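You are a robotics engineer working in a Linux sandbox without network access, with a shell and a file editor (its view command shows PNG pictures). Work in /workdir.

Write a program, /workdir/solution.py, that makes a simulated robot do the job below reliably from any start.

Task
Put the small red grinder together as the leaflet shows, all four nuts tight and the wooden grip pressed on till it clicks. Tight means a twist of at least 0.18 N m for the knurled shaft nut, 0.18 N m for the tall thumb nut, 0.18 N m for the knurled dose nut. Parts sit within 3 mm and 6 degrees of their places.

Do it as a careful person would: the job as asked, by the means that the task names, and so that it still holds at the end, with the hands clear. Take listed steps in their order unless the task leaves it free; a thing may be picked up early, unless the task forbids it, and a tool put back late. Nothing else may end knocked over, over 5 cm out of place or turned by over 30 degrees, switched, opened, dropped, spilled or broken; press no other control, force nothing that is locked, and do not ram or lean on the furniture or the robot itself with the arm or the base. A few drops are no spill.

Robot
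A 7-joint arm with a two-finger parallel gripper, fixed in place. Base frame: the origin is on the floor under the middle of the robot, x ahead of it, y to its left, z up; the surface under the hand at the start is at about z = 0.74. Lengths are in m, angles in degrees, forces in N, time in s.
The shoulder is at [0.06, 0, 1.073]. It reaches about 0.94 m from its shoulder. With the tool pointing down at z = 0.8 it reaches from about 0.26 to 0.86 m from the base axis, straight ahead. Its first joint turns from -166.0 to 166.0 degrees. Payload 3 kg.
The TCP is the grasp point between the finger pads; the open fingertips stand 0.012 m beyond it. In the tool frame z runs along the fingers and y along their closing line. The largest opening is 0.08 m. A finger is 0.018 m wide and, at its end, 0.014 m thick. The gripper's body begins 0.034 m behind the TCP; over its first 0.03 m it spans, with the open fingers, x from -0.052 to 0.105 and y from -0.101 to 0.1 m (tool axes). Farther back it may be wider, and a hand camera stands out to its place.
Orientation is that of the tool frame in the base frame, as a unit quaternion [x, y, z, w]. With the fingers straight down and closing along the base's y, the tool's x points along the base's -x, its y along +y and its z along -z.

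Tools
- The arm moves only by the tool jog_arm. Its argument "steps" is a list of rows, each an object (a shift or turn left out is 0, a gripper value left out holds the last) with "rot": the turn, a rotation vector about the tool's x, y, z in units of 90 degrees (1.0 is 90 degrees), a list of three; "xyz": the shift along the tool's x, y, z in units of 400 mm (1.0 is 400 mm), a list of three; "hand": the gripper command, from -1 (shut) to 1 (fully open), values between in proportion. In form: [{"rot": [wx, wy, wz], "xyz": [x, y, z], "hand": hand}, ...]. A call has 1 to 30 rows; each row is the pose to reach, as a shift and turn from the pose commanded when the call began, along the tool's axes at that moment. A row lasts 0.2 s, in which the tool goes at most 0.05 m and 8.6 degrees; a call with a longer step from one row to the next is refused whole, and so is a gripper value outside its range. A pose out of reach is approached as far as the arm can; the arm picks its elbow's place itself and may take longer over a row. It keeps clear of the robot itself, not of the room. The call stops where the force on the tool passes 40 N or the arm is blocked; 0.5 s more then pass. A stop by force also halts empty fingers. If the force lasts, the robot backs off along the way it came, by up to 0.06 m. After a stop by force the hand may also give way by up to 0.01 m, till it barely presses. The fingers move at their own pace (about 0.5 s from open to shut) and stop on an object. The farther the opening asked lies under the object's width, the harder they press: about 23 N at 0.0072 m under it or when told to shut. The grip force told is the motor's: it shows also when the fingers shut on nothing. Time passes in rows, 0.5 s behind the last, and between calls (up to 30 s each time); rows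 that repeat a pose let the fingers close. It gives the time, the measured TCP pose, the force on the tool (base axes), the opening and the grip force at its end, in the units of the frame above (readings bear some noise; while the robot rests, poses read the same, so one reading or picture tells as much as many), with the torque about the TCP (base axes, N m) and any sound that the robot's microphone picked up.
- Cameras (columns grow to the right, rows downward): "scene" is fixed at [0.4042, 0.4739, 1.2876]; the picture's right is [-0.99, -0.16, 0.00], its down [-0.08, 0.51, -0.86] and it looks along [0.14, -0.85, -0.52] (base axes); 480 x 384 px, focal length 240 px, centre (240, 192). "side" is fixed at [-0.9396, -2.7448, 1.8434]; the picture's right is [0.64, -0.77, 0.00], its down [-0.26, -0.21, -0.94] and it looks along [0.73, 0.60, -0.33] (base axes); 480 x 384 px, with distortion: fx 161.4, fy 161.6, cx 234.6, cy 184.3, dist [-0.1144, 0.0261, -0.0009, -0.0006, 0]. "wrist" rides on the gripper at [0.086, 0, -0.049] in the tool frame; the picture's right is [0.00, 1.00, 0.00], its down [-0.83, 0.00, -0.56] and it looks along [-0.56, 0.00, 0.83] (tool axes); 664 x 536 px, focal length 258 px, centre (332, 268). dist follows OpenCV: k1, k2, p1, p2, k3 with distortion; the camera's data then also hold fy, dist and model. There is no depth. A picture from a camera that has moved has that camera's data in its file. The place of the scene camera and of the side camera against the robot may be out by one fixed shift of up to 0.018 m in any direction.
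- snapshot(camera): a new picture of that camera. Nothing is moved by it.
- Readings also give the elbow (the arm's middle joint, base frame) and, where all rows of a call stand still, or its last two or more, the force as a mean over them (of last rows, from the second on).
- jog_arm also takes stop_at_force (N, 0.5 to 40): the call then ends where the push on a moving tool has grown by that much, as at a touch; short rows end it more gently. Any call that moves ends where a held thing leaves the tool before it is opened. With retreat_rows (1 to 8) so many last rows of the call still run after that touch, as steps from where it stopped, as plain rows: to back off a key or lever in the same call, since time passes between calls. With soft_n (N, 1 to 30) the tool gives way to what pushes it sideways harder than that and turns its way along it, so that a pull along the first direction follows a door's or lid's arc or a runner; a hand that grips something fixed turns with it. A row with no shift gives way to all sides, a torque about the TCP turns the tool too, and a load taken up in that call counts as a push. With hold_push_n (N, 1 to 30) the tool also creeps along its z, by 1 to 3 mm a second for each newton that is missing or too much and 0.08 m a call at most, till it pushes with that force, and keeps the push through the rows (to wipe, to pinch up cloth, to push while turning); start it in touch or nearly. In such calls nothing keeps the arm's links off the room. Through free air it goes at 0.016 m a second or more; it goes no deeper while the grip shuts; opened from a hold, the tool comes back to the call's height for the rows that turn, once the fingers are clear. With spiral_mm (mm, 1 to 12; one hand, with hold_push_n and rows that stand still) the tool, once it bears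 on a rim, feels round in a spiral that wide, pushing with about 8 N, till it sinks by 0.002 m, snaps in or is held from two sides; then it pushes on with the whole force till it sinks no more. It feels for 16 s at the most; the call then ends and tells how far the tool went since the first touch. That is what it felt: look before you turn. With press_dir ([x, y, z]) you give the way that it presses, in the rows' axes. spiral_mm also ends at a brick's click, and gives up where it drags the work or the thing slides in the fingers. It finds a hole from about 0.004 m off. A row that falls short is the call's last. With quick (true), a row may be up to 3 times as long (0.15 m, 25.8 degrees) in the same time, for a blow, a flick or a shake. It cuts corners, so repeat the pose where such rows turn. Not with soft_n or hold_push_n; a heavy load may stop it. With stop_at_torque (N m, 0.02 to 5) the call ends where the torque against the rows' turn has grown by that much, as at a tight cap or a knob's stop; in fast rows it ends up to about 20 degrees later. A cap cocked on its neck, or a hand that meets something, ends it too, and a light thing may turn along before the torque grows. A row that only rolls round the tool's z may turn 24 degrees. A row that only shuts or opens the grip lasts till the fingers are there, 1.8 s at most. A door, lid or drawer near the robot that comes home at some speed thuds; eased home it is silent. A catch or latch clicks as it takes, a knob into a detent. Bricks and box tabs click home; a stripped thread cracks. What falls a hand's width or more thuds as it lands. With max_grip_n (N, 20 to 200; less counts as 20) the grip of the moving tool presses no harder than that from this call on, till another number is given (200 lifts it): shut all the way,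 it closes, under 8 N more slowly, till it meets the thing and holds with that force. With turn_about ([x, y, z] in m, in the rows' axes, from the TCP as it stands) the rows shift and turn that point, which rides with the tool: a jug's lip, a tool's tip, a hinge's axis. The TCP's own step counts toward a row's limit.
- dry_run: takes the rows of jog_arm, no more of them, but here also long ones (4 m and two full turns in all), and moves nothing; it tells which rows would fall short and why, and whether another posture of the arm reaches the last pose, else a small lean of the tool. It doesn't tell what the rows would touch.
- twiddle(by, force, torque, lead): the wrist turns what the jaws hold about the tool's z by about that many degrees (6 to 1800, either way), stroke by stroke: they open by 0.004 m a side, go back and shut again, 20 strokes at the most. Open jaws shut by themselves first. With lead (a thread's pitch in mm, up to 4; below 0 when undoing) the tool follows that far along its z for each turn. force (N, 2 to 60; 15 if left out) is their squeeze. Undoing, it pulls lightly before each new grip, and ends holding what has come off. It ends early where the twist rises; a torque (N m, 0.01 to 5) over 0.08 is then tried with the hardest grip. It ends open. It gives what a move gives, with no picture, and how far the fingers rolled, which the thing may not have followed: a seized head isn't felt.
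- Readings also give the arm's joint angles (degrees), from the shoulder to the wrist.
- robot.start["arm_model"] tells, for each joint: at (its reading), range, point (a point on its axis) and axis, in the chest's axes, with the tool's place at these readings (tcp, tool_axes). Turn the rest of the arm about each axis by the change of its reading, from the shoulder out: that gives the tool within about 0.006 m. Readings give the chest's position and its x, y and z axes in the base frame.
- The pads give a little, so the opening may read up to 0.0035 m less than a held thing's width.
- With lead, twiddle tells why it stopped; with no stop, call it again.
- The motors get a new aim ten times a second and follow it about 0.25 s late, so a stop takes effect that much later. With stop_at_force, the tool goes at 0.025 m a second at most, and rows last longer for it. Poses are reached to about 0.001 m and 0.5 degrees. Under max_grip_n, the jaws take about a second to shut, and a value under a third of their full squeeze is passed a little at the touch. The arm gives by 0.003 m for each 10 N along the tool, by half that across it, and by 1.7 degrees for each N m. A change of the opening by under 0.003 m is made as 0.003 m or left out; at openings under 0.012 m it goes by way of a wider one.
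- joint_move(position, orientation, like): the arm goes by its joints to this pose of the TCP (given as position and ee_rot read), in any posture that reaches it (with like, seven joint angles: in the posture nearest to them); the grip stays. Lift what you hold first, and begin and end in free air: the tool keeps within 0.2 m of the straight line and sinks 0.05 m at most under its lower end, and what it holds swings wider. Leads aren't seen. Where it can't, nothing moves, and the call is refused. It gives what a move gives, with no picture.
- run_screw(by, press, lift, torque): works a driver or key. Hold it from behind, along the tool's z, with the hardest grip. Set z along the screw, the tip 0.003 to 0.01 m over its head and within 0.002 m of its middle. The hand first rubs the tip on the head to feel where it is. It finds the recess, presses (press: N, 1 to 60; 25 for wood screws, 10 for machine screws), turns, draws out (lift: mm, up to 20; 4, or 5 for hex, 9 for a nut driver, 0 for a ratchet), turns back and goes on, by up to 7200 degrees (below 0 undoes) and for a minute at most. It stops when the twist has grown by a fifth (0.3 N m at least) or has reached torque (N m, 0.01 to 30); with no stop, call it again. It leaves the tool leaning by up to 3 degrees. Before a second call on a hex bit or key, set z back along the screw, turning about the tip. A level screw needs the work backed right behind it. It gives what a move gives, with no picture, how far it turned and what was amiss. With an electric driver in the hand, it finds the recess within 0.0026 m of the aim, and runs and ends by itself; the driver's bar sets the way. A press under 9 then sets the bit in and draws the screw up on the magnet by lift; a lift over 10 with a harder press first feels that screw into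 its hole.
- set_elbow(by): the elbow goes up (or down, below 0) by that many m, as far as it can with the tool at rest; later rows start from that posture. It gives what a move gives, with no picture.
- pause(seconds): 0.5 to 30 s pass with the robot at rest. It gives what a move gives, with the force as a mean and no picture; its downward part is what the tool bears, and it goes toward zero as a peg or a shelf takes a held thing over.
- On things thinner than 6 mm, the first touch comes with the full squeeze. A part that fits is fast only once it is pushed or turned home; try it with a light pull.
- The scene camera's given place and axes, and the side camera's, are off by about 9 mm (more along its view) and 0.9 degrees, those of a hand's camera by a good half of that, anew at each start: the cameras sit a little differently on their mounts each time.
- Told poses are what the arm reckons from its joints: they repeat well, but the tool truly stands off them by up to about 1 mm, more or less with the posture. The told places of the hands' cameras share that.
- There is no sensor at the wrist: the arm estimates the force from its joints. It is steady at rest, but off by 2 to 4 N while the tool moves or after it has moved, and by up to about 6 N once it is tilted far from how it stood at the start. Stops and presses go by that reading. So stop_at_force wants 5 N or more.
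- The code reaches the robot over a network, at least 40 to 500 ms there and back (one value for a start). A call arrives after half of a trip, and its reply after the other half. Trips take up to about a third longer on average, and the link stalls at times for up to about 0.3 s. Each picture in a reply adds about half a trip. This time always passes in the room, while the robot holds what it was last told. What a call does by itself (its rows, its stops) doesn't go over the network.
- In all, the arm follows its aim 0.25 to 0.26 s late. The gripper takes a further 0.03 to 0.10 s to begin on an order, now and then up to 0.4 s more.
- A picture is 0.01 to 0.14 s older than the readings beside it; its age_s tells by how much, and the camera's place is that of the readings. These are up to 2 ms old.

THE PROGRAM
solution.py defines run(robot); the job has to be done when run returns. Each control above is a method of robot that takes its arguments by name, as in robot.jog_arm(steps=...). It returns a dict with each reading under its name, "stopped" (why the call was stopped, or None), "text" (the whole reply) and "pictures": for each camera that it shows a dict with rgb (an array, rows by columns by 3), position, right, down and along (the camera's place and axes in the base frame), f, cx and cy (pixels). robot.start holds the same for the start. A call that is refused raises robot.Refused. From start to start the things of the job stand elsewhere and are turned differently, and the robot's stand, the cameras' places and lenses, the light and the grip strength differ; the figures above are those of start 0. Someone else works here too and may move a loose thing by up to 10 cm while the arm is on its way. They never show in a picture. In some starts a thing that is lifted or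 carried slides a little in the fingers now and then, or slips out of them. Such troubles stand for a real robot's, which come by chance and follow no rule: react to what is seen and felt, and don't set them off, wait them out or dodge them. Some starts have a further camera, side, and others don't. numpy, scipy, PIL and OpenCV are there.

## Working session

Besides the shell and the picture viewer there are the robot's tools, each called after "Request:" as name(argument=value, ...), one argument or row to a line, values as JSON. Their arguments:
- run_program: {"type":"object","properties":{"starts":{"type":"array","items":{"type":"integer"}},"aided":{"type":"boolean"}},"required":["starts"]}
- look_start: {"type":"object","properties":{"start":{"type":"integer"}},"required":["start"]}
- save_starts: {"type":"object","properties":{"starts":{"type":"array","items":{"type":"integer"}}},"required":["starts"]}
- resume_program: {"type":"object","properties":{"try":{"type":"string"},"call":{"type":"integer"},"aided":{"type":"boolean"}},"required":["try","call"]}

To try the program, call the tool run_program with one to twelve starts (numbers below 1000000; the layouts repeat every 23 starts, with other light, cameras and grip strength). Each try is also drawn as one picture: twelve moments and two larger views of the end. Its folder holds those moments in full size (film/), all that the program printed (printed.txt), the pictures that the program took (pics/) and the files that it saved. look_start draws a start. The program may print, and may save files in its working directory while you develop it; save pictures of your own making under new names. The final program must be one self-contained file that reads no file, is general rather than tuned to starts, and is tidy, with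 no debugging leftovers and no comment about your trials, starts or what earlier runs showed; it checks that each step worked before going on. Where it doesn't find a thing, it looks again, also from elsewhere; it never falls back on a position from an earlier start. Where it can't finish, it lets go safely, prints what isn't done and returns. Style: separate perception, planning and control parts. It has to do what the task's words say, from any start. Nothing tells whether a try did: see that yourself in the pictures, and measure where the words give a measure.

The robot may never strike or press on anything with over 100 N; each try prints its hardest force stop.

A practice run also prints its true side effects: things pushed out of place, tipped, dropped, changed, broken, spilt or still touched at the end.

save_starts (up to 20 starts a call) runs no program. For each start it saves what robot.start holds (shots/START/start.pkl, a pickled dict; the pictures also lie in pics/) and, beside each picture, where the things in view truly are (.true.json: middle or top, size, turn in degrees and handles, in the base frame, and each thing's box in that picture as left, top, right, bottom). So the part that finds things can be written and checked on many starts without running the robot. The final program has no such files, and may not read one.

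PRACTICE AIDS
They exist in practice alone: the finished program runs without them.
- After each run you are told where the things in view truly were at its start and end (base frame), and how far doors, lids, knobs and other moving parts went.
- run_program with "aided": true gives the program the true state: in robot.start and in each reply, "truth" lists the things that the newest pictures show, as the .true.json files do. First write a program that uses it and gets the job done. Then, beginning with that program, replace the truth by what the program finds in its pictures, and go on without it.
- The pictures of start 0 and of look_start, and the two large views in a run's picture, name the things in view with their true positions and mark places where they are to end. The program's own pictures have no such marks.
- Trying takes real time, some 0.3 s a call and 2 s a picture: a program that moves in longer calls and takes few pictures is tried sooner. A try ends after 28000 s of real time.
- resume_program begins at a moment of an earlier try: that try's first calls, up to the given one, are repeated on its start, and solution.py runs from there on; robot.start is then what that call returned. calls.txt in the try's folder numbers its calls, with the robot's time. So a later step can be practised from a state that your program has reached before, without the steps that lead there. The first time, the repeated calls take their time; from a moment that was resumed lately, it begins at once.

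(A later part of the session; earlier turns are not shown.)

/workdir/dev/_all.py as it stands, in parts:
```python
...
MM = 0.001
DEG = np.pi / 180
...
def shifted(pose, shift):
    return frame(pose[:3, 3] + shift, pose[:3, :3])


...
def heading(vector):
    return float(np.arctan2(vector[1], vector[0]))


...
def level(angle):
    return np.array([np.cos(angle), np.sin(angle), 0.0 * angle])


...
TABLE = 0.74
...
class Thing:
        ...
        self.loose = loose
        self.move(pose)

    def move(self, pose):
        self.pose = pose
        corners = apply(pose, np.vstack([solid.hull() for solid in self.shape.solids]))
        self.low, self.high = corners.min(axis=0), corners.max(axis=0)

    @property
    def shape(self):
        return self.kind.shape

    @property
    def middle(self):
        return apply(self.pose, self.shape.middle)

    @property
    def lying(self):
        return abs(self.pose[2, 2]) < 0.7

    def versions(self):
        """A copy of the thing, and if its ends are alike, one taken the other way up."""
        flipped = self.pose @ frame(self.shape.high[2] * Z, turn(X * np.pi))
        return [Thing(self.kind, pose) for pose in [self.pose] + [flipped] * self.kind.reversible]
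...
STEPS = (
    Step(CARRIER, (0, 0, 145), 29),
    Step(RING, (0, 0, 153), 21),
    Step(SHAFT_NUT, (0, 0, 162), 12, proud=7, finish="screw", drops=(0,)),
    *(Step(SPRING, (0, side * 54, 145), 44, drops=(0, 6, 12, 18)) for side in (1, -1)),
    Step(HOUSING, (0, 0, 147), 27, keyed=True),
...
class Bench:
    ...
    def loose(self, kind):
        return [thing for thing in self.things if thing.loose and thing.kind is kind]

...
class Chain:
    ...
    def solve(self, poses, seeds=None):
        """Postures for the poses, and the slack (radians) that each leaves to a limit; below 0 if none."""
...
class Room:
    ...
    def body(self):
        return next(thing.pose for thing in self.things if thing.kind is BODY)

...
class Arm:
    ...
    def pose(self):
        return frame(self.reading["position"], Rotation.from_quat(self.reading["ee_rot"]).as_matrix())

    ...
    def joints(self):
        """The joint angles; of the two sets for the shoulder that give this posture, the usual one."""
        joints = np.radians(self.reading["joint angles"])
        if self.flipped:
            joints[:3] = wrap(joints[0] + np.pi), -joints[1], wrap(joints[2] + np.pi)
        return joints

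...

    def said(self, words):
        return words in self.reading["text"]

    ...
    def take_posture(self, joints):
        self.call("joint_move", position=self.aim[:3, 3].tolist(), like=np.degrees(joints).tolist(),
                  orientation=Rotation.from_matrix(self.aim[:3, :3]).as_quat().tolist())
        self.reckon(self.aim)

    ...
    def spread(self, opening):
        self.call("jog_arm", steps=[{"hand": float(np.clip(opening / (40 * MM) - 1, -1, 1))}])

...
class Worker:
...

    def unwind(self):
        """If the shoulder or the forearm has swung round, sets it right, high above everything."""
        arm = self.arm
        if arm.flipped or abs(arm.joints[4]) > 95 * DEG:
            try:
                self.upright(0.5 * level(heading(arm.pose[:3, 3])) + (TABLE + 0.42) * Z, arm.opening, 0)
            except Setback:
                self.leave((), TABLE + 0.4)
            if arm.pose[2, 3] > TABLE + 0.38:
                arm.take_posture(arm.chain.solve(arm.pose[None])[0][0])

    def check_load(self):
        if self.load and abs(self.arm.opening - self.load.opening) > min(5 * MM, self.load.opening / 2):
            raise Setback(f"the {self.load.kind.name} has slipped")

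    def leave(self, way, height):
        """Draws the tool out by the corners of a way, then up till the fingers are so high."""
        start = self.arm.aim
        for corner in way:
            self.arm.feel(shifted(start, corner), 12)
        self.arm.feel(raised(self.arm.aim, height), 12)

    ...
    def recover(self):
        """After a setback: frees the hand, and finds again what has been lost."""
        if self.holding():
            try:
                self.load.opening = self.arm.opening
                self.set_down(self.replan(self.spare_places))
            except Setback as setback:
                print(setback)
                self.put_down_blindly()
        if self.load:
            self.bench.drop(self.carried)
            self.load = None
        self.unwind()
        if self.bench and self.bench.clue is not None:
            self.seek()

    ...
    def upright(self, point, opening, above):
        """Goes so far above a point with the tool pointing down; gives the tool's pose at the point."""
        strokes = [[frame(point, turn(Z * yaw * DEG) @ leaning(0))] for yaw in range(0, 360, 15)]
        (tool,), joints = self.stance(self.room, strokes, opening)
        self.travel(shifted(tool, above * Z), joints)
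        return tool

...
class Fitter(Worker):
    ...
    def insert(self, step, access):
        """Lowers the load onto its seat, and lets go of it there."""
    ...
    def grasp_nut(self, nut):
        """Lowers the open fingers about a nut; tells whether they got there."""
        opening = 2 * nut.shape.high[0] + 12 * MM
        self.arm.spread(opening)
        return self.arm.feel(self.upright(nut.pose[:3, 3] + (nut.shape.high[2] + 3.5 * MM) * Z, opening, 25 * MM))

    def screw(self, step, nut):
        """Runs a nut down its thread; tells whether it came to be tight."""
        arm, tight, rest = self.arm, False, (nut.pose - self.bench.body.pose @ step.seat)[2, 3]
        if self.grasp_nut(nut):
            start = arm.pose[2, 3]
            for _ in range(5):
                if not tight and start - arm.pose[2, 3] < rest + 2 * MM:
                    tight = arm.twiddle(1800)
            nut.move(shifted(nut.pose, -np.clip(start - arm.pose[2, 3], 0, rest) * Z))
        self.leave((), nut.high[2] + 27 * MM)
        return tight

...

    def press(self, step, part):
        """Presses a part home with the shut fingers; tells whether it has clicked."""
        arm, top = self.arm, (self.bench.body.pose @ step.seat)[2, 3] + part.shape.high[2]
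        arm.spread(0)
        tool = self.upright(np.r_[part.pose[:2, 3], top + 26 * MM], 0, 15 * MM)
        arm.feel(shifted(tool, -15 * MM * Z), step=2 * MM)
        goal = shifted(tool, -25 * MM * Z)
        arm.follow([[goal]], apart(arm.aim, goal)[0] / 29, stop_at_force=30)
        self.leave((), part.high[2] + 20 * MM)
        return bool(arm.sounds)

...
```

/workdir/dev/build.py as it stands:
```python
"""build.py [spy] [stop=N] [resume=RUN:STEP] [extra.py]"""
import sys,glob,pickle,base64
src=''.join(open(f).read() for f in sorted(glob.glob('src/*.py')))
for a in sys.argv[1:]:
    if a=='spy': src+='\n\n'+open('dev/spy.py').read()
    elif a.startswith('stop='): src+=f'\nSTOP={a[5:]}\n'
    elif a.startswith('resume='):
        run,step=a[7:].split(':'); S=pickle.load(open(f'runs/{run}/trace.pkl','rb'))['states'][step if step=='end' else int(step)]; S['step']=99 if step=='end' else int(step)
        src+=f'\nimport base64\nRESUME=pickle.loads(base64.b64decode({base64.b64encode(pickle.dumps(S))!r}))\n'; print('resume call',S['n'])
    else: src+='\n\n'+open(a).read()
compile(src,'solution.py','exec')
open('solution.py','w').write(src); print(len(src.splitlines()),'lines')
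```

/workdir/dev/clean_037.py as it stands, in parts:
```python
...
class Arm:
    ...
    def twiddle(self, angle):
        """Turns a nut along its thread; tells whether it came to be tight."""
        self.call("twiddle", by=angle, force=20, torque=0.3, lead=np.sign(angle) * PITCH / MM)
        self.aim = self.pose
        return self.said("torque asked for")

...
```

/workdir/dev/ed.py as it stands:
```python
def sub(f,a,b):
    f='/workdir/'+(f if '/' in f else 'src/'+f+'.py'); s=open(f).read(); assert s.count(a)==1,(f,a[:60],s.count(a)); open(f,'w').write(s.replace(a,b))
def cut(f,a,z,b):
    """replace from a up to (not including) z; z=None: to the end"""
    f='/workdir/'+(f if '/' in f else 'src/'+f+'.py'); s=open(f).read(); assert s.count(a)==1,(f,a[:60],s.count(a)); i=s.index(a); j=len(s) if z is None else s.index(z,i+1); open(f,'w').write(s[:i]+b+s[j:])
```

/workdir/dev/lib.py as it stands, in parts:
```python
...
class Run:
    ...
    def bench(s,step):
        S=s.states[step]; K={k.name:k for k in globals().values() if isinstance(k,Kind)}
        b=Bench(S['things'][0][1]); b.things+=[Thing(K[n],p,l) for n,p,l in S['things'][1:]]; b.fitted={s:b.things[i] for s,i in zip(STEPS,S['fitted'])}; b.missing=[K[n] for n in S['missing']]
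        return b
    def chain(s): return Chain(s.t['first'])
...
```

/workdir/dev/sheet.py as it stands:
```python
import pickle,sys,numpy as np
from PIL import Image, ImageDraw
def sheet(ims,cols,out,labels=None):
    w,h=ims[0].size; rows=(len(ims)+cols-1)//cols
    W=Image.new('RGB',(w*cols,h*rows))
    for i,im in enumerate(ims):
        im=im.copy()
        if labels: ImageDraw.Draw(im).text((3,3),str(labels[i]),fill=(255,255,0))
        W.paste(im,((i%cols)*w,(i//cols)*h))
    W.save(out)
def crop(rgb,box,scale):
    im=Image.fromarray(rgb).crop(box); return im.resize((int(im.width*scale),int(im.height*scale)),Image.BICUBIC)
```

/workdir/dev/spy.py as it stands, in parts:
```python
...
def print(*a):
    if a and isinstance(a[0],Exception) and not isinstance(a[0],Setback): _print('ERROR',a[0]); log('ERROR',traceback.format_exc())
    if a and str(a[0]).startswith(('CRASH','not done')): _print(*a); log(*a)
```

View /workdir/v/a.png

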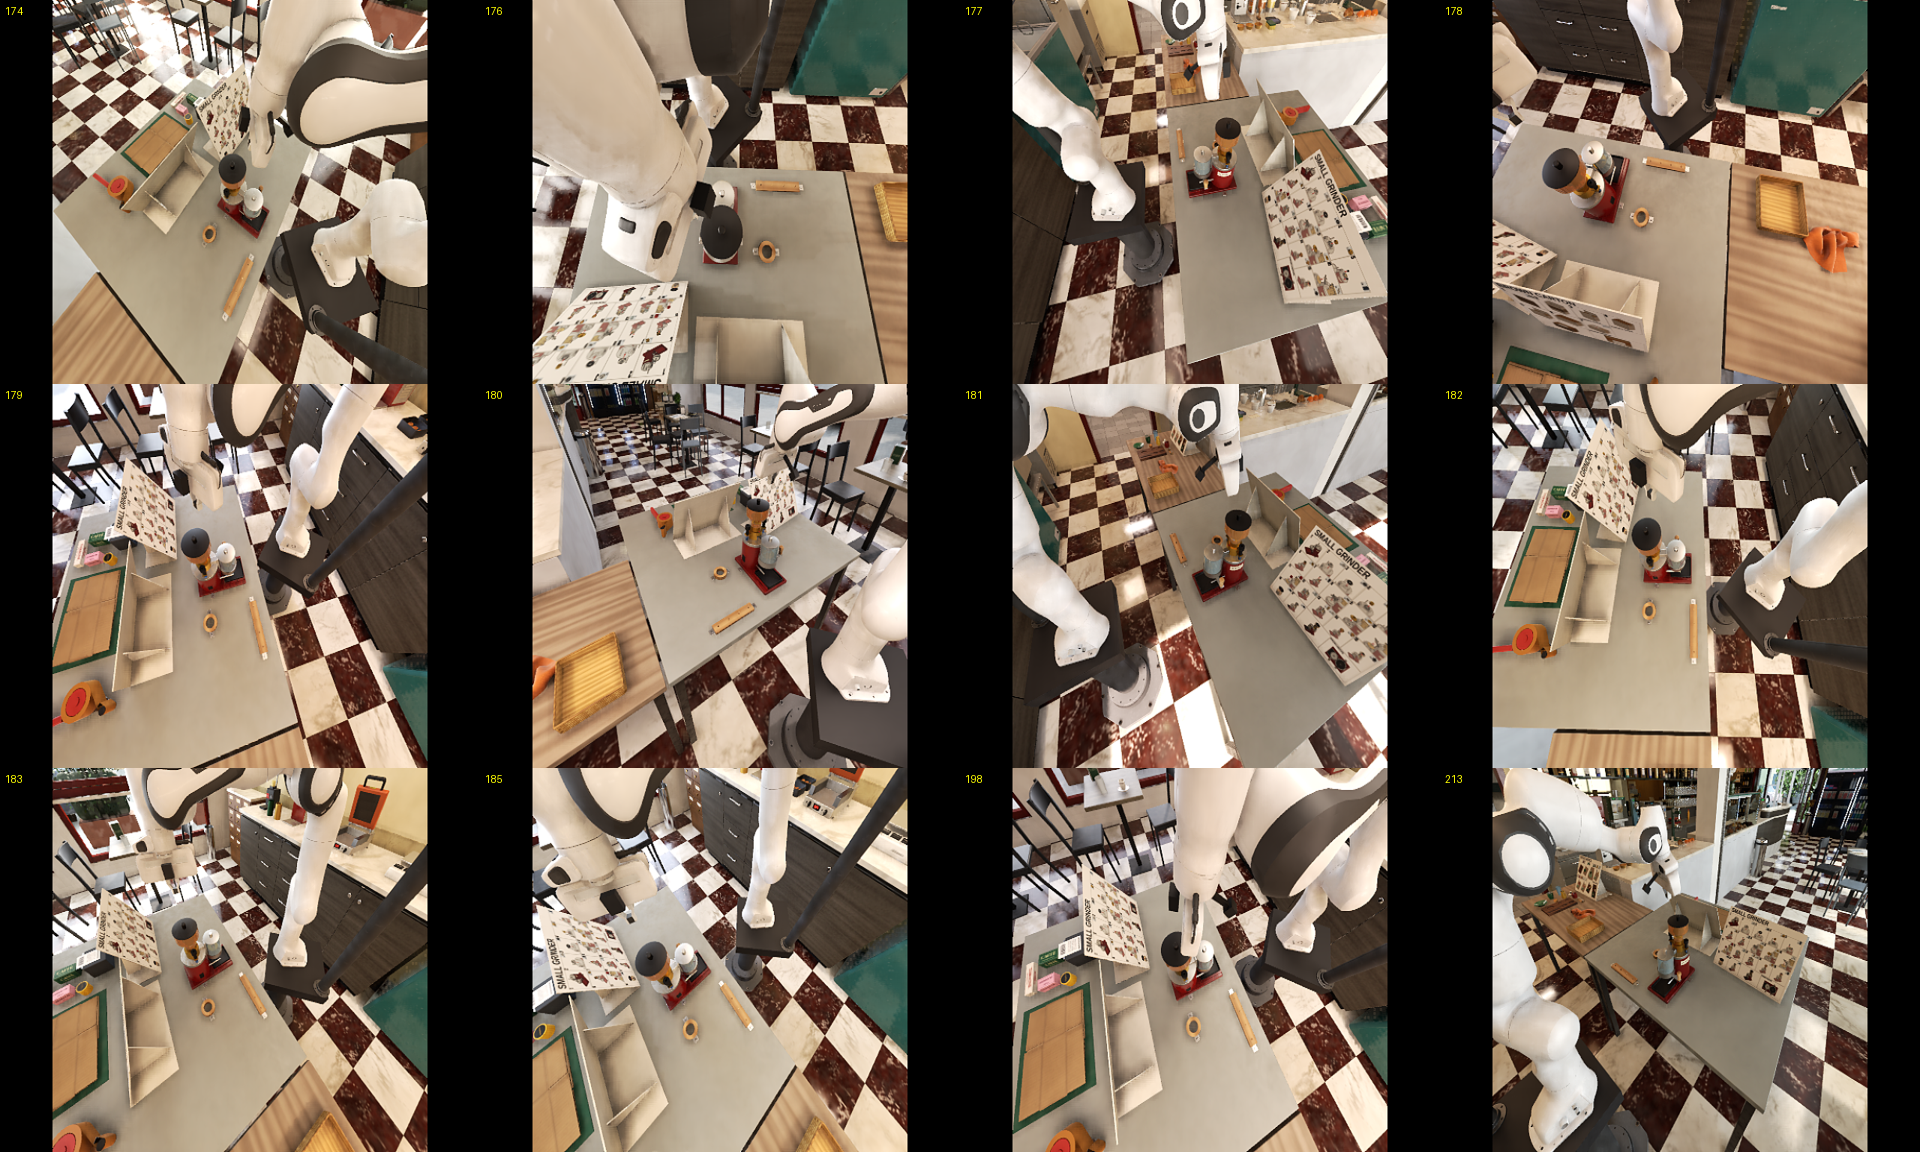

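View /workdir/v/b.png

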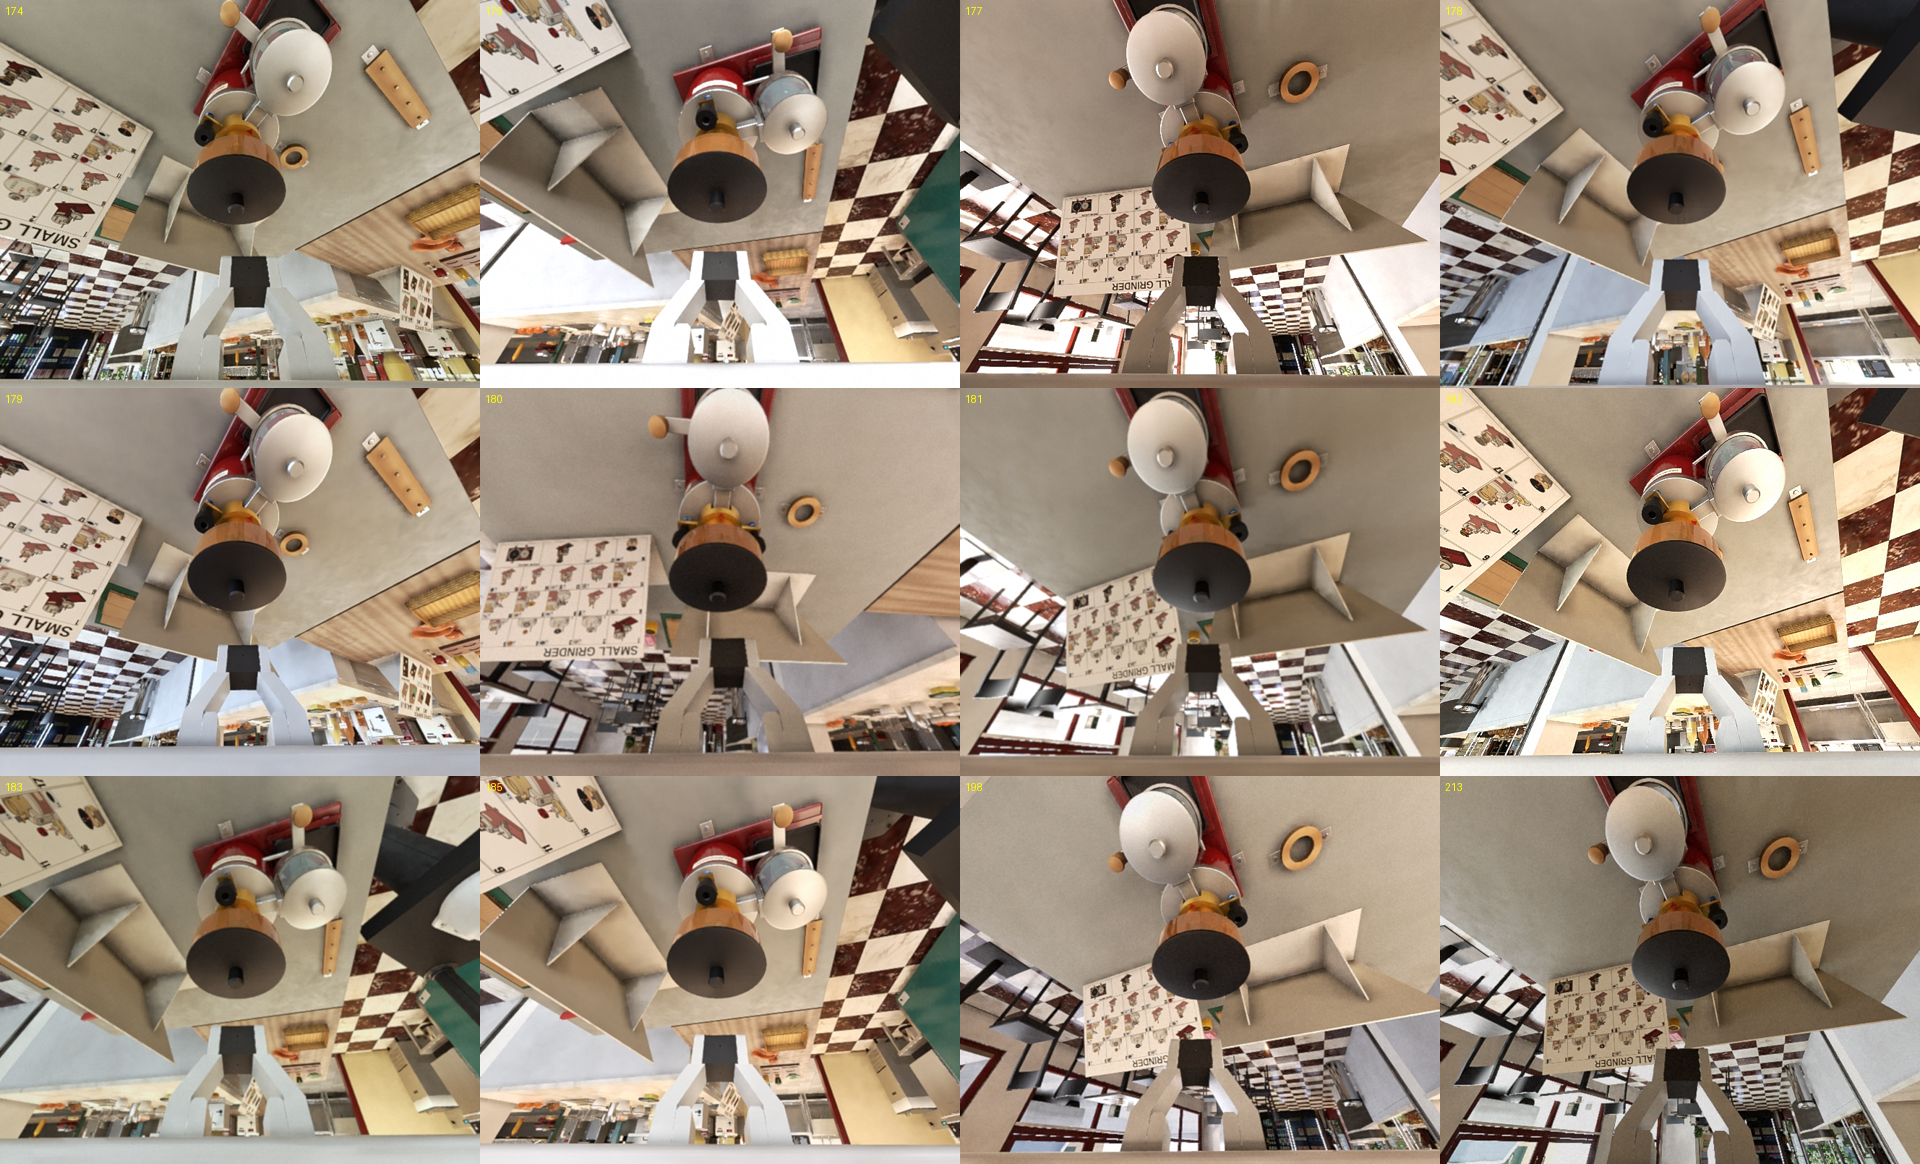

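```bash
cd /workdir && head -22 solution.py; grep -nE "open\(|pickle|truth|imwrite|\.save\(|np\.load|TODO|debug|trial|\bstart [0-9]|run [0-9]|sleep" solution.py; echo ---; grep -n "print(" solution.py; echo ---; grep -nE "^\s*#|  # " solution.py | cut -c1-170; python3 - <<'E'
import ast,re,collections
s=open('solution.py').read(); t=ast.parse(s)
names=[n.name for n in ast.walk(t) if isinstance(n,(ast.FunctionDef,ast.ClassDef))]+[x.id for n in t.body if isinstance(n,ast.Assign) for tg in n.targets for x in ast.walk(tg) if isinstance(x,ast.Name)]
c=collections.Counter(re.findall(r'\w+',s)); print('unused:',[n for n in set(names) if c[n]<2])
E
for d in runs/037_*; do echo -n "$(grep -c twiddle $d/calls.txt) "; done
```

```text
"""Assembles the small red grinder as its leaflet shows.

The file has four parts: geometry (frames, solids and the drawings of the kit), perception
(finding and measuring things with the wrist camera), planning (reach and clearance) and control
(moving the arm and fitting the parts).
"""
import copy
import functools
import itertools
from typing import NamedTuple

import cv2
import numpy as np
from scipy.spatial.transform import Rotation

MM = 0.001
DEG = np.pi / 180
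X, Y, Z = np.eye(3)


# ======================================================================================
# Geometry
555:    """Where the wrist camera sits: as told against the tool, and how far the truth is from that."""
---
1263:        self.imprint = Imprint(kind, self.pose, views[0])
2662:                print(setback)
2834:            print(f"the {step.kind.name} has slipped over its seat")
2868:                print(setback)
2919:        print(f"not done: the {step.kind.name} is not fitted")
---
21:# ======================================================================================
22:# Geometry
23:# ======================================================================================
260:# The grinder's frame has its origin on the table under the burr shaft, x toward the doser and y
261:# toward the lever. A part's frame has its origin in the middle of its foot, z up as it is fitted.
268:# Colours against the table's: the middle and the width of log green, log red/green and log blue/green.
485:# All that is to be found besides the body and the easels, the easiest first.
515:        if self.finish == "push":  # rails guide it and the push feels its end, so it is mainly amiss if it rides high
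544:# The parts with lugs, vanes or blades that turn freely on their shafts.
546:# The parts that stay in sight and that later work might disturb.
550:# ======================================================================================
551:# Perception
552:# ======================================================================================
1420:# ======================================================================================
1421:# Planning
1422:# ======================================================================================
1474:        low[3], high[3] = 28 * DEG, 184 * DEG  # where the elbow cannot fold so far, the arm swings it aside
1529:# Margins in mm, from the least that will do, and the cost of having none wider.
1794:        if 12 * MM < low - TABLE < 30 * MM:  # it may lie on the grinder's base, under the doser
2226:# ======================================================================================
2227:# Control
2228:# ======================================================================================
2384:    # Moving
2456:    # Looking
2546:    # Handling
2720:                tool[2, 3] += np.clip(arm.pose[2, 3] - tool[2, 3] - depth, 0, 6 * MM)  # the rim tells how far the load stands out
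unused: ['run']
12 12 12 12 12 12 12 12 18 12 12 12 
```

```bash
cd /workdir && for r in 183 182; do echo $r; awk '{ if ($4=="twiddle") printf "#%s:%.0fs ", $1, $2-p; p=$2 }' runs/037_start$r/calls.txt; echo; done; grep -h "twid" runs/025_start22/log.txt runs/029_start160/log.txt | sed -e 's/  */ /g' | cut -c1-230 | head -34; grep -h -B1 "stopped on its way" runs/025_start22/log.txt runs/029_start160/log.txt | sed -e 's/  */ /g' | cut -c1-300
```

```text
183
#162:64s #163:61s #164:60s #170:55s #171:27s #172:27s #173:25s #174:29s #188:55s #367:61s #368:70s #369:20s #451:61s #452:69s #453:20s #595:61s #596:61s #597:34s 
182
#168:65s #169:61s #170:55s #309:64s #310:60s #311:24s #390:62s #391:69s #392:20s #571:61s #572:70s #573:22s 
 #161 twid[1800, 20, 0.3, np.float64(1.25)] t400 [ 0.5 -0.1 181.7] l0 F[ 0.5 -0.2 -0.1] o45.6 g0 q[ 65 19 -40 123 18 44 118] fingers rolled: 1080.0 strokes: 7
 #162 twid[1800, 20, 0.3, np.float64(1.25)] t464 [ -0.1 0.2 177.5] l0 F[1. 1.6 0.6] o45.6 g0 q[ 64 19 -39 123 18 43 119] fingers rolled: 900.0 strokes: 6
 #169 twid[1800, 20, 0.3, np.float64(1.25)] t515 [ 0. -0.6 179.6] l0 F[-0.1 1.3 -1. ] o46.2 g0 q[ 40 15 -15 124 5 42 -84] fingers rolled: 209.0 strokes: 5 stopped: the twist at the wrist rose to the torque asked for
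 #345 twid[1800, 20, 0.3, np.float64(1.25)] t917 [ 0.5 54.2 217.3] l0 F[ 0.3 -0.4 0.6] o37.7 g0 q[ 22 14 -2 118 1 49 100] fingers rolled: 1040.0 strokes: 7
 #346 twid[1800, 20, 0.3, np.float64(1.25)] t978 [ 0.1 53.9 215.5] l1 F[0.2 0.5 1. ] o37.7 g0 q[ 22 14 -1 118 1 48 100] fingers rolled: 900.0 strokes: 6
 #347 twid[1800, 20, 0.3, np.float64(1.25)] t1012 [ 0.4 54.2 215. ] l0 F[ 0.7 1.7 -0.6] o37.7 g0 q[ 6 15 15 118 -5 48 -45] fingers rolled: 184.0 strokes: 4 stopped: the twist at the wrist rose to the torque asked for
 #427 twid[1800, 20, 0.3, np.float64(1.25)] t1229 [ 0.4 -53.9 217. ] l1 F[-0.5 0.8 -1.4] o39.0 g0 q[ 22 8 9 126 -2 45 98] fingers rolled: 1010.0 strokes: 7
 #428 twid[1800, 20, 0.3, np.float64(1.25)] t1292 [ 0.3 -54.1 213.5] l1 F[ 1.6 0.8 -1.5] o39.6 g0 q[ 23 9 8 126 -2 46 99] fingers rolled: 900.0 strokes: 6
 #429 twid[1800, 20, 0.3, np.float64(1.25)] t1327 [ 0.7 -53.9 213.4] l1 F[ 0.4 -0.5 -0.6] o38.7 g0 q[ 12 10 19 126 -5 46 -44] fingers rolled: 249.0 strokes: 4 stopped: the twist at the wrist rose to the torque asked for
 #571 twid[1800, 20, 0.3, np.float64(1.25)] t1660 [112.3 0.3 173.1] l0 F[ 0. -0.4 -0.6] o42.1 g0 q[ 15 0 6 145 0 34 92] fingers rolled: 1030.0 strokes: 7
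 #572 twid[1800, 20, 0.3, np.float64(1.25)] t1722 [112.1 -0.3 169.2] l1 F[ 1.1 1. -0.4] o42.9 g0 q[ 13 1 8 144 -1 35 93] fingers rolled: 900.0 strokes: 6
 #573 twid[1800, 20, 0.3, np.float64(1.25)] t1758 [111.7 -0.6 167.9] l1 F[-0.9 0.5 -1. ] o41.7 g0 q[ 10 2 11 144 -2 34 -66] fingers rolled: 249.0 strokes: 4 stopped: the twist at the wrist rose to the torque asked for
 #152 twid[1800, 20, 0.3, np.float64(1.25)] t386 [ -0.6 0.6 181.7] l1 F[ 0.1 -0.8 -1. ] o45.5 g0 q[ 66 19 -41 123 19 44 118] fingers rolled: 1080.0 strokes: 7
 #153 twid[1800, 20, 0.3, np.float64(1.25)] t447 [ -0.3 0.4 178.5] l1 F[-0.8 -0.3 -1. ] o42.6 g0 q[ 64 19 -40 123 19 43 119] fingers rolled: 900.0 strokes: 6
 #154 twid[1800, 20, 0.3, np.float64(1.25)] t494 [ 0.2 0.6 178.1] l1 F[ 0.4 -0.5 -0.9] o42.6 g0 q[ 34 15 -9 124 4 41 -39] fingers rolled: 364.0 strokes: 5 stopped: the twist at the wrist rose to the torque asked for
 #333 twid[1800, 20, 0.3, np.float64(1.25)] t936 [ 0.2 54.5 218.9] l0 F[ 2.2 -0.4 0.9] o37.7 g0 q[ 25 14 -5 118 1 48 100] fingers rolled: 1040.0 strokes: 7
 #334 twid[1800, 20, 0.3, np.float64(1.25)] t995 [ 0.1 54.6 215.5] l1 F[-0.1 -0.4 0.9] o37.7 g0 q[ 23 14 -2 117 1 49 100] fingers rolled: 900.0 strokes: 6
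 #335 twid[1800, 20, 0.3, np.float64(1.25)] t1028 [ -0.5 54.3 215. ] l1 F[1.2 0.5 0. ] o37.7 g0 q[ 7 15 14 118 -5 49 -44] fingers rolled: 185.0 strokes: 4 stopped: the twist at the wrist rose to the torque asked for
 #413 twid[1800, 20, 0.3, np.float64(1.25)] t1254 [ 0.2 -52.9 216.9] l1 F[ 1. -0.5 0.7] o37.7 g0 q[ 21 9 10 125 -3 47 98] fingers rolled: 1040.0 strokes: 7
 #414 twid[1800, 20, 0.3, np.float64(1.25)] t1314 [ -0.1 -53.4 213.8] l1 F[-0.3 -0.4 -1. ] o37.7 g0 q[ 23 9 8 125 -1 47 98] fingers rolled: 900.0 strokes: 6
 #415 twid[1800, 20, 0.3, np.float64(1.25)] t1348 [ -0.1 -53.4 213.6] l1 F[ 0. 0.2 -1.7] o37.8 g0 q[ 8 10 23 125 -5 46 -88] fingers rolled: 223.0 strokes: 4 stopped: the twist at the wrist rose to the torque asked for
 #562 twid[1800, 20, 0.3, np.float64(1.25)] t1716 [112.2 0.8 172.8] l1 F[ 0.1 -0.1 0.6] o41.9 g0 q[ 14 0 7 145 0 34 92] fingers rolled: 1030.0 strokes: 7
 #563 twid[1800, 20, 0.3, np.float64(1.25)] t1776 [112.2 0.9 168.5] l0 F[ 0.2 -0.3 -0.1] o41.4 g0 q[ 12 1 9 145 0 34 92] fingers rolled: 900.0 strokes: 6
 #564 twid[1800, 20, 0.3, np.float64(1.25)] t1810 [112.2 0.8 167.8] l0 F[ 0.2 -1.2 -0.8] o39.6 g0 q[ 10 1 11 145 -1 34 -74] fingers rolled: 248.0 strokes: 4 stopped: the twist at the wrist rose to the torque asked for
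```

```bash
cd /workdir && sed -n 156,200p runs/037_start183/calls.txt | tr '\n' ';'; echo; ls runs/037_start183/film; grep -c snapshot <(head -162 runs/037_start183/calls.txt); ls runs/037_start183/pics | head -4; grep -h "twid" runs/0[23]*/log.txt | grep -v "torque asked for" | sed -e 's/  */ /g' | sed -e 's/.*fingers rolled/rolled/' | sed -e 's/rolled: [-0-9.]* //' | sort | uniq -c | sort -rn | head -20
```

```text
156 318.2 s pause;157 318.4 s snapshot;158 319.9 s jog_arm;159 323.0 s jog_arm;160 324.1 s jog_arm;161 326.1 s jog_arm;162 390.2 s twiddle;163 450.9 s twiddle;164 511.4 s twiddle;165 514.1 s jog_arm;166 515.0 s jog_arm;167 521.0 s jog_arm;168 521.9 s jog_arm;169 524.0 s jog_arm;170 578.6 s twiddle;171 605.5 s twiddle;172 632.1 s twiddle;173 657.5 s twiddle;174 686.2 s twiddle;175 687.2 s jog_arm;176 688.4 s jog_arm;177 689.5 s jog_arm;178 694.5 s jog_arm;179 696.0 s jog_arm;180 702.9 s jog_arm;181 704.0 s jog_arm;182 705.9 s set_elbow;183 711.0 s joint_move;184 711.9 s jog_arm;185 714.4 s jog_arm;186 715.4 s jog_arm;187 717.5 s jog_arm;188 772.8 s twiddle;189 775.3 s jog_arm;190 777.1 s jog_arm;191 778.3 s pause;192 778.5 s snapshot;193 781.9 s jog_arm;194 783.2 s pause;195 783.4 s snapshot;196 788.5 s jog_arm;197 789.6 s jog_arm;198 790.9 s pause;199 791.0 s snapshot;200 796.9 s jog_arm;
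00_0s.png
01_41s.png
02_90s.png
03_176s.png
04_249s.png
05_451s.png
06_912s.png
07_1278s.png
08_1618s.png
09_1890s.png
10_2364s.png
11_2726s.png
39
000_scene.json
000_scene.png
000_side.json
000_side.png
    282 strokes: 7
    227 strokes: 6
      2 strokes: 8
      1 strokes: 9
      1 strokes: 3
```

```bash
cd /workdir && cat > solution.py <<'E'
def run(robot):
    def show(r):
        print({k: r.get(k) for k in ("time", "position", "ee_rot", "force", "opening", "joint angles", "fingers rolled", "strokes", "stopped", "heard")}, "|", r["text"][:260].replace("\n", " ; "))
    show(robot.start)
    for _ in range(4):
        show(robot.twiddle(by=1800, force=20, torque=0.3, lead=1.25))
E
```

```text
(no output)
```

Request:
resume_program(
  try="037_start183",
  call=170,
  aided=true,
)

```text
start 183: the program ran to its end; ended at 686 s after 4 calls; force stops 0; side effects: deca nut is still touched; picture: runs/038_start183/film.png
truly, at the start (base frame, m): burr carrier middle [0.628, 0.426, 0.747], turned -77.0 degrees; burr ring middle [0.392, 0.276, 0.744], turned -154.0 degrees; burr housing middle [0.255, 0.559, 0.765], turned 138.0 degrees; amber hopper middle [0.449, 0.407, 0.792], turned -45.0 degrees; finger guard middle [0.543, 0.488, 0.778], turned -129.0 degrees; large hopper lid middle [0.761, 0.132, 0.755], turned -56.0 degrees; doser star middle [0.642, 0.071, 0.75], turned -34.0 degrees; dose plate middle [0.743, -0.02, 0.747], turned -148.0 degrees; doser sweeper middle [0.881, -0.21, 0.746], turned -43.0 degrees; doser glass middle [0.884, 0.041, 0.779], turned 158.0 degrees; small doser lid middle [0.691, -0.155, 0.755], turned -119.0 degrees; grounds tray middle [0.579, -0.054, 0.748], turned -49.0 degrees; knurled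 shaft nut middle [0.437, 0.589, 0.747], turned 54.0 degrees; tall thumb nut middle [0.362, 0.339, 0.753], turned 62.0 degrees; tall thumb nut middle [0.408, 0.028, 0.753], turned 4.0 degrees; knurled dose nut middle [0.734, -0.274, 0.749], turned 137.0 degrees
truly, at the end (base frame, m): burr carrier middle [0.568, 0.244, 0.892], turned -46.0 degrees; burr ring middle [0.569, 0.244, 0.897], turned -159.0 degrees; coil spring middle [0.156, 0.444, 0.751], turned 114.0 degrees; burr housing middle [0.255, 0.559, 0.765], turned 138.0 degrees; amber hopper middle [0.449, 0.407, 0.792], turned -45.0 degrees; finger guard middle [0.543, 0.488, 0.778], turned -129.0 degrees; large hopper lid middle [0.761, 0.132, 0.755], turned -56.0 degrees; doser star middle [0.642, 0.071, 0.75], turned -34.0 degrees; dose plate middle [0.743, -0.02, 0.747], turned -148.0 degrees; doser glass middle [0.884, 0.041, 0.779], turned 158.0 degrees; small doser lid middle [0.691, -0.155, 0.755], turned -119.0 degrees; grounds tray middle [0.579, -0.054, 0.748], turned -49.0 degrees; knurled shaft nut middle [0.569, 0.244, 0.909], turned 48.0 degrees; tall thumb nut middle [0.362, 0.339, 0.753], turned 62.0 degrees; wooden lever grip middle [0.301, 0.26, 0.751], turned -178.0 degrees; leaflet middle [0.715, 0.56, 0.873], turned 135.0 degrees
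 ft_torque: [0.23, 0.0, -0.1] ; opening: 0.0294 ; grasp_force: 19.2 ; joint angles: [98.5, 77.6, -91.2, 117.5, 78.7, 85.5, 119.9] ; elbow: [0.0959, 0.317, 1.143
{'time': 605.5, 'position': [0.569, 0.2436, 0.9208], 'ee_rot': [0.936, 0.353, 0.001, -0.002], 'force': [1.1, -2.1, -2.9], 'opening': 0.0294, 'joint angles': [98.5, 78.5, -91.6, 117.5, 79.3, 86.3, 119.9], 'fingers rolled': 2.0, 'strokes': 5, 'stopped': 'the arm has no room for the strokes', 'heard': None} | time: 605.5 ; position: [0.569, 0.2436, 0.9208] ; ee_rot: [0.936, 0.353, 0.001, -0.002] ; force: [1.1, -2.1, -2.9] ; ft_torque: [0.24, -0.05, -0.07] ; opening: 0.0294 ; grasp_force: 18.9 ; joint angles: [98.5, 78.5, -91.6, 117.5, 79.3, 86.3, 119.9] ; elbow: [0.096, 0.318, 1.1
{'time': 632.1, 'position': [0.569, 0.2436, 0.9208], 'ee_rot': [0.936, 0.351, 0.001, -0.002], 'force': [1.4, -1.8, -3.1], 'opening': 0.0294, 'joint angles': [98.4, 79.8, -92.2, 117.4, 80.2, 87.4, 119.9], 'fingers rolled': 2.0, 'strokes': 5, 'stopped': 'the arm has no room for the strokes', 'heard': None} | time: 632.1 ; position: [0.569, 0.2436, 0.9208] ; ee_rot: [0.936, 0.351, 0.001, -0.002] ; force: [1.4, -1.8, -3.1] ; ft_torque: [0.15, -0.07, -0.09] ; opening: 0.0294 ; grasp_force: 17.8 ; joint angles: [98.4, 79.8, -92.2, 117.4, 80.2, 87.4, 119.9] ; elbow: [0.0959, 0.319, 1.
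{'time': 657.5, 'position': [0.569, 0.2436, 0.9208], 'ee_rot': [0.937, 0.35, 0.001, -0.002], 'force': [1.5, -1.7, -2.9], 'opening': 0.0292, 'joint angles': [98.4, 80.8, -92.7, 117.4, 80.9, 88.2, 119.9], 'fingers rolled': 2.0, 'strokes': 5, 'stopped': 'the arm has no room for the strokes', 'heard': None} | time: 657.5 ; position: [0.569, 0.2436, 0.9208] ; ee_rot: [0.937, 0.35, 0.001, -0.002] ; force: [1.5, -1.7, -2.9] ; ft_torque: [0.21, 0.01, -0.1] ; opening: 0.0292 ; grasp_force: 18.8 ; joint angles: [98.4, 80.8, -92.7, 117.4, 80.9, 88.2, 119.9] ; elbow: [0.0959, 0.32, 1.1269
{'time': 686.2, 'position': [0.569, 0.2436, 0.9208], 'ee_rot': [0.937, 0.348, 0.001, -0.003], 'force': [1.4, -1.9, -2.9], 'opening': 0.0292, 'joint angles': [98.3, 82.1, -93.2, 117.4, 81.8, 89.4, 119.9], 'fingers rolled': 2.0, 'strokes': 5, 'stopped': 'the arm has no room for the strokes', 'heard': None} | time: 686.2 ; position: [0.569, 0.2436, 0.9208] ; ee_rot: [0.937, 0.348, 0.001, -0.003] ; force: [1.4, -1.9, -2.9] ; ft_torque: [0.24, 0.1, -0.08] ; opening: 0.0292 ; grasp_force: 18.2 ; joint angles: [98.3, 82.1, -93.2, 117.4, 81.8, 89.4, 119.9] ; elbow: [0.0969, 0.3211, 1.1
```

```bash
cd /workdir && cp dev/clean_037.py solution.py && cat runs/038_start183/printed.txt | cut -c1-700
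```

```text
{'time': 578.6, 'position': [0.569, 0.2437, 0.9208], 'ee_rot': [0.935, 0.354, 0.001, -0.002], 'force': [1.2, -2.1, -2.9], 'opening': 0.0294, 'joint angles': [98.5, 77.6, -91.2, 117.5, 78.7, 85.5, 119.9], 'fingers rolled': 184.0, 'strokes': 10, 'stopped': 'the arm has no room for the strokes', 'heard': None} | time: 578.6 ; position: [0.569, 0.2437, 0.9208] ; ee_rot: [0.935, 0.354, 0.001, -0.002] ; force: [1.2, -2.1, -2.9] ; ft_torque: [0.23, 0.0, -0.1] ; opening: 0.0294 ; grasp_force: 19.2 ; joint angles: [98.5, 77.6, -91.2, 117.5, 78.7, 85.5, 119.9] ; elbow: [0.0959, 0.317, 1.143
{'time': 605.5, 'position': [0.569, 0.2436, 0.9208], 'ee_rot': [0.936, 0.353, 0.001, -0.002], 'force': [1.1, -2.1, -2.9], 'opening': 0.0294, 'joint angles': [98.5, 78.5, -91.6, 117.5, 79.3, 86.3, 119.9], 'fingers rolled': 2.0, 'strokes': 5, 'stopped': 'the arm has no room for the strokes', 'heard': None} | time: 605.5 ; position: [0.569, 0.2436, 0.9208] ; ee_rot: [0.936, 0.353, 0.001, -0.002] ; force: [1.1, -2.1, -2.9] ; ft_torque: [0.24, -0.05, -0.07] ; opening: 0.0294 ; grasp_force: 18.9 ; joint angles: [98.5, 78.5, -91.6, 117.5, 79.3, 86.3, 119.9] ; elbow: [0.096, 0.318, 1.1
{'time': 632.1, 'position': [0.569, 0.2436, 0.9208], 'ee_rot': [0.936, 0.351, 0.001, -0.002], 'force': [1.4, -1.8, -3.1], 'opening': 0.0294, 'joint angles': [98.4, 79.8, -92.2, 117.4, 80.2, 87.4, 119.9], 'fingers rolled': 2.0, 'strokes': 5, 'stopped': 'the arm has no room for the strokes', 'heard': None} | time: 632.1 ; position: [0.569, 0.2436, 0.9208] ; ee_rot: [0.936, 0.351, 0.001, -0.002] ; force: [1.4, -1.8, -3.1] ; ft_torque: [0.15, -0.07, -0.09] ; opening: 0.0294 ; grasp_force: 17.8 ; joint angles: [98.4, 79.8, -92.2, 117.4, 80.2, 87.4, 119.9] ; elbow: [0.0959, 0.319, 1.
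{'time': 657.5, 'position': [0.569, 0.2436, 0.9208], 'ee_rot': [0.937, 0.35, 0.001, -0.002], 'force': [1.5, -1.7, -2.9], 'opening': 0.0292, 'joint angles': [98.4, 80.8, -92.7, 117.4, 80.9, 88.2, 119.9], 'fingers rolled': 2.0, 'strokes': 5, 'stopped': 'the arm has no room for the strokes', 'heard': None} | time: 657.5 ; position: [0.569, 0.2436, 0.9208] ; ee_rot: [0.937, 0.35, 0.001, -0.002] ; force: [1.5, -1.7, -2.9] ; ft_torque: [0.21, 0.01, -0.1] ; opening: 0.0292 ; grasp_force: 18.8 ; joint angles: [98.4, 80.8, -92.7, 117.4, 80.9, 88.2, 119.9] ; elbow: [0.0959, 0.32, 1.1269
{'time': 686.2, 'position': [0.569, 0.2436, 0.9208], 'ee_rot': [0.937, 0.348, 0.001, -0.003], 'force': [1.4, -1.9, -2.9], 'opening': 0.0292, 'joint angles': [98.3, 82.1, -93.2, 117.4, 81.8, 89.4, 119.9], 'fingers rolled': 2.0, 'strokes': 5, 'stopped': 'the arm has no room for the strokes', 'heard': None} | time: 686.2 ; position: [0.569, 0.2436, 0.9208] ; ee_rot: [0.937, 0.348, 0.001, -0.003] ; force: [1.4, -1.9, -2.9] ; ft_torque: [0.24, 0.1, -0.08] ; opening: 0.0292 ; grasp_force: 18.2 ; joint angles: [98.3, 82.1, -93.2, 117.4, 81.8, 89.4, 119.9] ; elbow: [0.0969, 0.3211, 1.1
```

```bash
cd /workdir && python3 - <<'E'
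import sys; sys.path.insert(0,'dev')
from ed import sub, cut
sub('g_arm','''    @property
    def opening(self):
''','''    @property
    def twisted(self):
        """Whether the shoulder or the forearm has swung round."""
        return self.flipped or abs(self.joints[4]) > 95 * DEG

    @property
    def opening(self):
''')
cut('h_hand','    def unwind(self):','    def check_load(self):','''    def unwind(self):
        """Sets the arm's posture right, high above everything."""
        arm = self.arm
        try:
            self.upright(0.5 * level(heading(arm.pose[:3, 3])) + (TABLE + 0.42) * Z, arm.opening, 0)
        except Setback:
            self.leave((), TABLE + 0.4)
        if arm.pose[2, 3] > TABLE + 0.38:
            arm.take_posture(arm.chain.solve(arm.pose[None])[0][0])

''')
sub('h_hand','''        self.unwind()
        if self.bench and''','''        if self.arm.twisted:
            self.unwind()
        if self.bench and''')
cut('i_job','    def screw(self, step, nut):','    def press(self, step, part):','''    def leave_nut(self, nut):
        """Lets go of a nut and rises. If the strokes have used up the arm's room, it takes its usual posture again."""
        cramped = self.arm.said("no room for the strokes")
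        if self.arm.opening < 2 * nut.shape.high[0] + 4 * MM:
            self.arm.spread(2 * nut.shape.high[0] + 12 * MM)
        self.leave((), nut.high[2] + 27 * MM)
        if cramped:
            self.unwind()

    def screw(self, step, nut):
        """Runs a nut down its thread; tells whether it came to be tight."""
        arm, tight, rest = self.arm, False, (nut.pose - self.bench.body.pose @ step.seat)[2, 3]
        if self.grasp_nut(nut):
            start = arm.pose[2, 3]
            for _ in range(5):
                if not tight and start - arm.pose[2, 3] < rest + 2 * MM and not arm.said("no room for the strokes"):
                    tight = arm.twiddle(1800)
            nut.move(shifted(nut.pose, -np.clip(start - arm.pose[2, 3], 0, rest) * Z))
        self.leave_nut(nut)
        return tight

    def unscrew(self, nut):
        """Undoes a nut that has stuck on its thread."""
        if self.grasp_nut(nut):
            self.arm.twiddle(-1800)
        self.leave_nut(nut)

''')
sub('g_arm','''    def said(self, words):
''','''    @property
    def cramped(self):
        return self.said("no room for the strokes")

    def said(self, words):
''')
sub('i_job','cramped = self.arm.said("no room for the strokes")','cramped = self.arm.cramped')
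sub('i_job','not arm.said("no room for the strokes")','not arm.cramped')
E
cat > dev/x_cramp.py <<'E'
def experiment(F):
    b=F.bench; step=STEPS[2]
    nut=b.loose(step.kind)[0]; nut.move(b.body.pose@step.seat); nut.loose=False
    print('nut',nut.pose[:3,3],'tool',F.arm.pose[:3,3]); F.arm.aim=F.arm.pose
    g=F.grasp_nut; F.grasp_nut=lambda n:True
    print('first',F.screw(step,nut)); F.grasp_nut=g
    print('second',F.screw(step,nut))
E
python3 dev/build.py spy resume=029_start160:2 dev/x_cramp.py; python3 - <<'E'
import sys; sys.path.insert(0,'dev')
from lib import *
r=Run('029_start160'); print(r.bench(2).body.pose[:3,3], r.chain().shoulder)
E
```

```text
resume call 116
3060 lines
[0.569 0.245 0.74 ] [0.06  0.    1.073]
```

Request:
resume_program(
  try="037_start183",
  call=170,
  aided=true,
)

```text
start 183: the program ran to its end; ended at 777 s after 16 calls; force stops 0; side effects: none; picture: runs/039_start183/film.png
truly, at the start (base frame, m): burr carrier middle [0.628, 0.426, 0.747], turned -77.0 degrees; burr ring middle [0.392, 0.276, 0.744], turned -154.0 degrees; burr housing middle [0.255, 0.559, 0.765], turned 138.0 degrees; amber hopper middle [0.449, 0.407, 0.792], turned -45.0 degrees; finger guard middle [0.543, 0.488, 0.778], turned -129.0 degrees; large hopper lid middle [0.761, 0.132, 0.755], turned -56.0 degrees; doser star middle [0.642, 0.071, 0.75], turned -34.0 degrees; dose plate middle [0.743, -0.02, 0.747], turned -148.0 degrees; doser sweeper middle [0.881, -0.21, 0.746], turned -43.0 degrees; doser glass middle [0.884, 0.041, 0.779], turned 158.0 degrees; small doser lid middle [0.691, -0.155, 0.755], turned -119.0 degrees; grounds tray middle [0.579, -0.054, 0.748], turned -49.0 degrees; knurled shaft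 nut middle [0.437, 0.589, 0.747], turned 54.0 degrees; tall thumb nut middle [0.362, 0.339, 0.753], turned 62.0 degrees; tall thumb nut middle [0.408, 0.028, 0.753], turned 4.0 degrees; knurled dose nut middle [0.734, -0.274, 0.749], turned 137.0 degrees
truly, at the end (base frame, m): burr carrier middle [0.568, 0.244, 0.892], turned -46.0 degrees; burr ring middle [0.569, 0.244, 0.897], turned -160.0 degrees; burr housing middle [0.255, 0.559, 0.765], turned 138.0 degrees; amber hopper middle [0.449, 0.407, 0.792], turned -45.0 degrees; finger guard middle [0.543, 0.488, 0.778], turned -129.0 degrees; large hopper lid middle [0.761, 0.132, 0.755], turned -56.0 degrees; doser star middle [0.642, 0.071, 0.75], turned -34.0 degrees; dose plate middle [0.743, -0.02, 0.747], turned -148.0 degrees; doser glass middle [0.884, 0.041, 0.779], turned 158.0 degrees; small doser lid middle [0.691, -0.155, 0.755], turned -119.0 degrees; grounds tray middle [0.579, -0.054, 0.748], turned -49.0 degrees; knurled shaft nut middle [0.569, 0.244, 0.909], turned 47.0 degrees; tall thumb nut middle [0.362, 0.339, 0.753], turned 62.0 degrees; wooden lever grip middle [0.301, 0.26, 0.751], turned -178.0 degrees; leaflet middle [0.715, 0.56, 0.873], turned 135.0 degrees
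```

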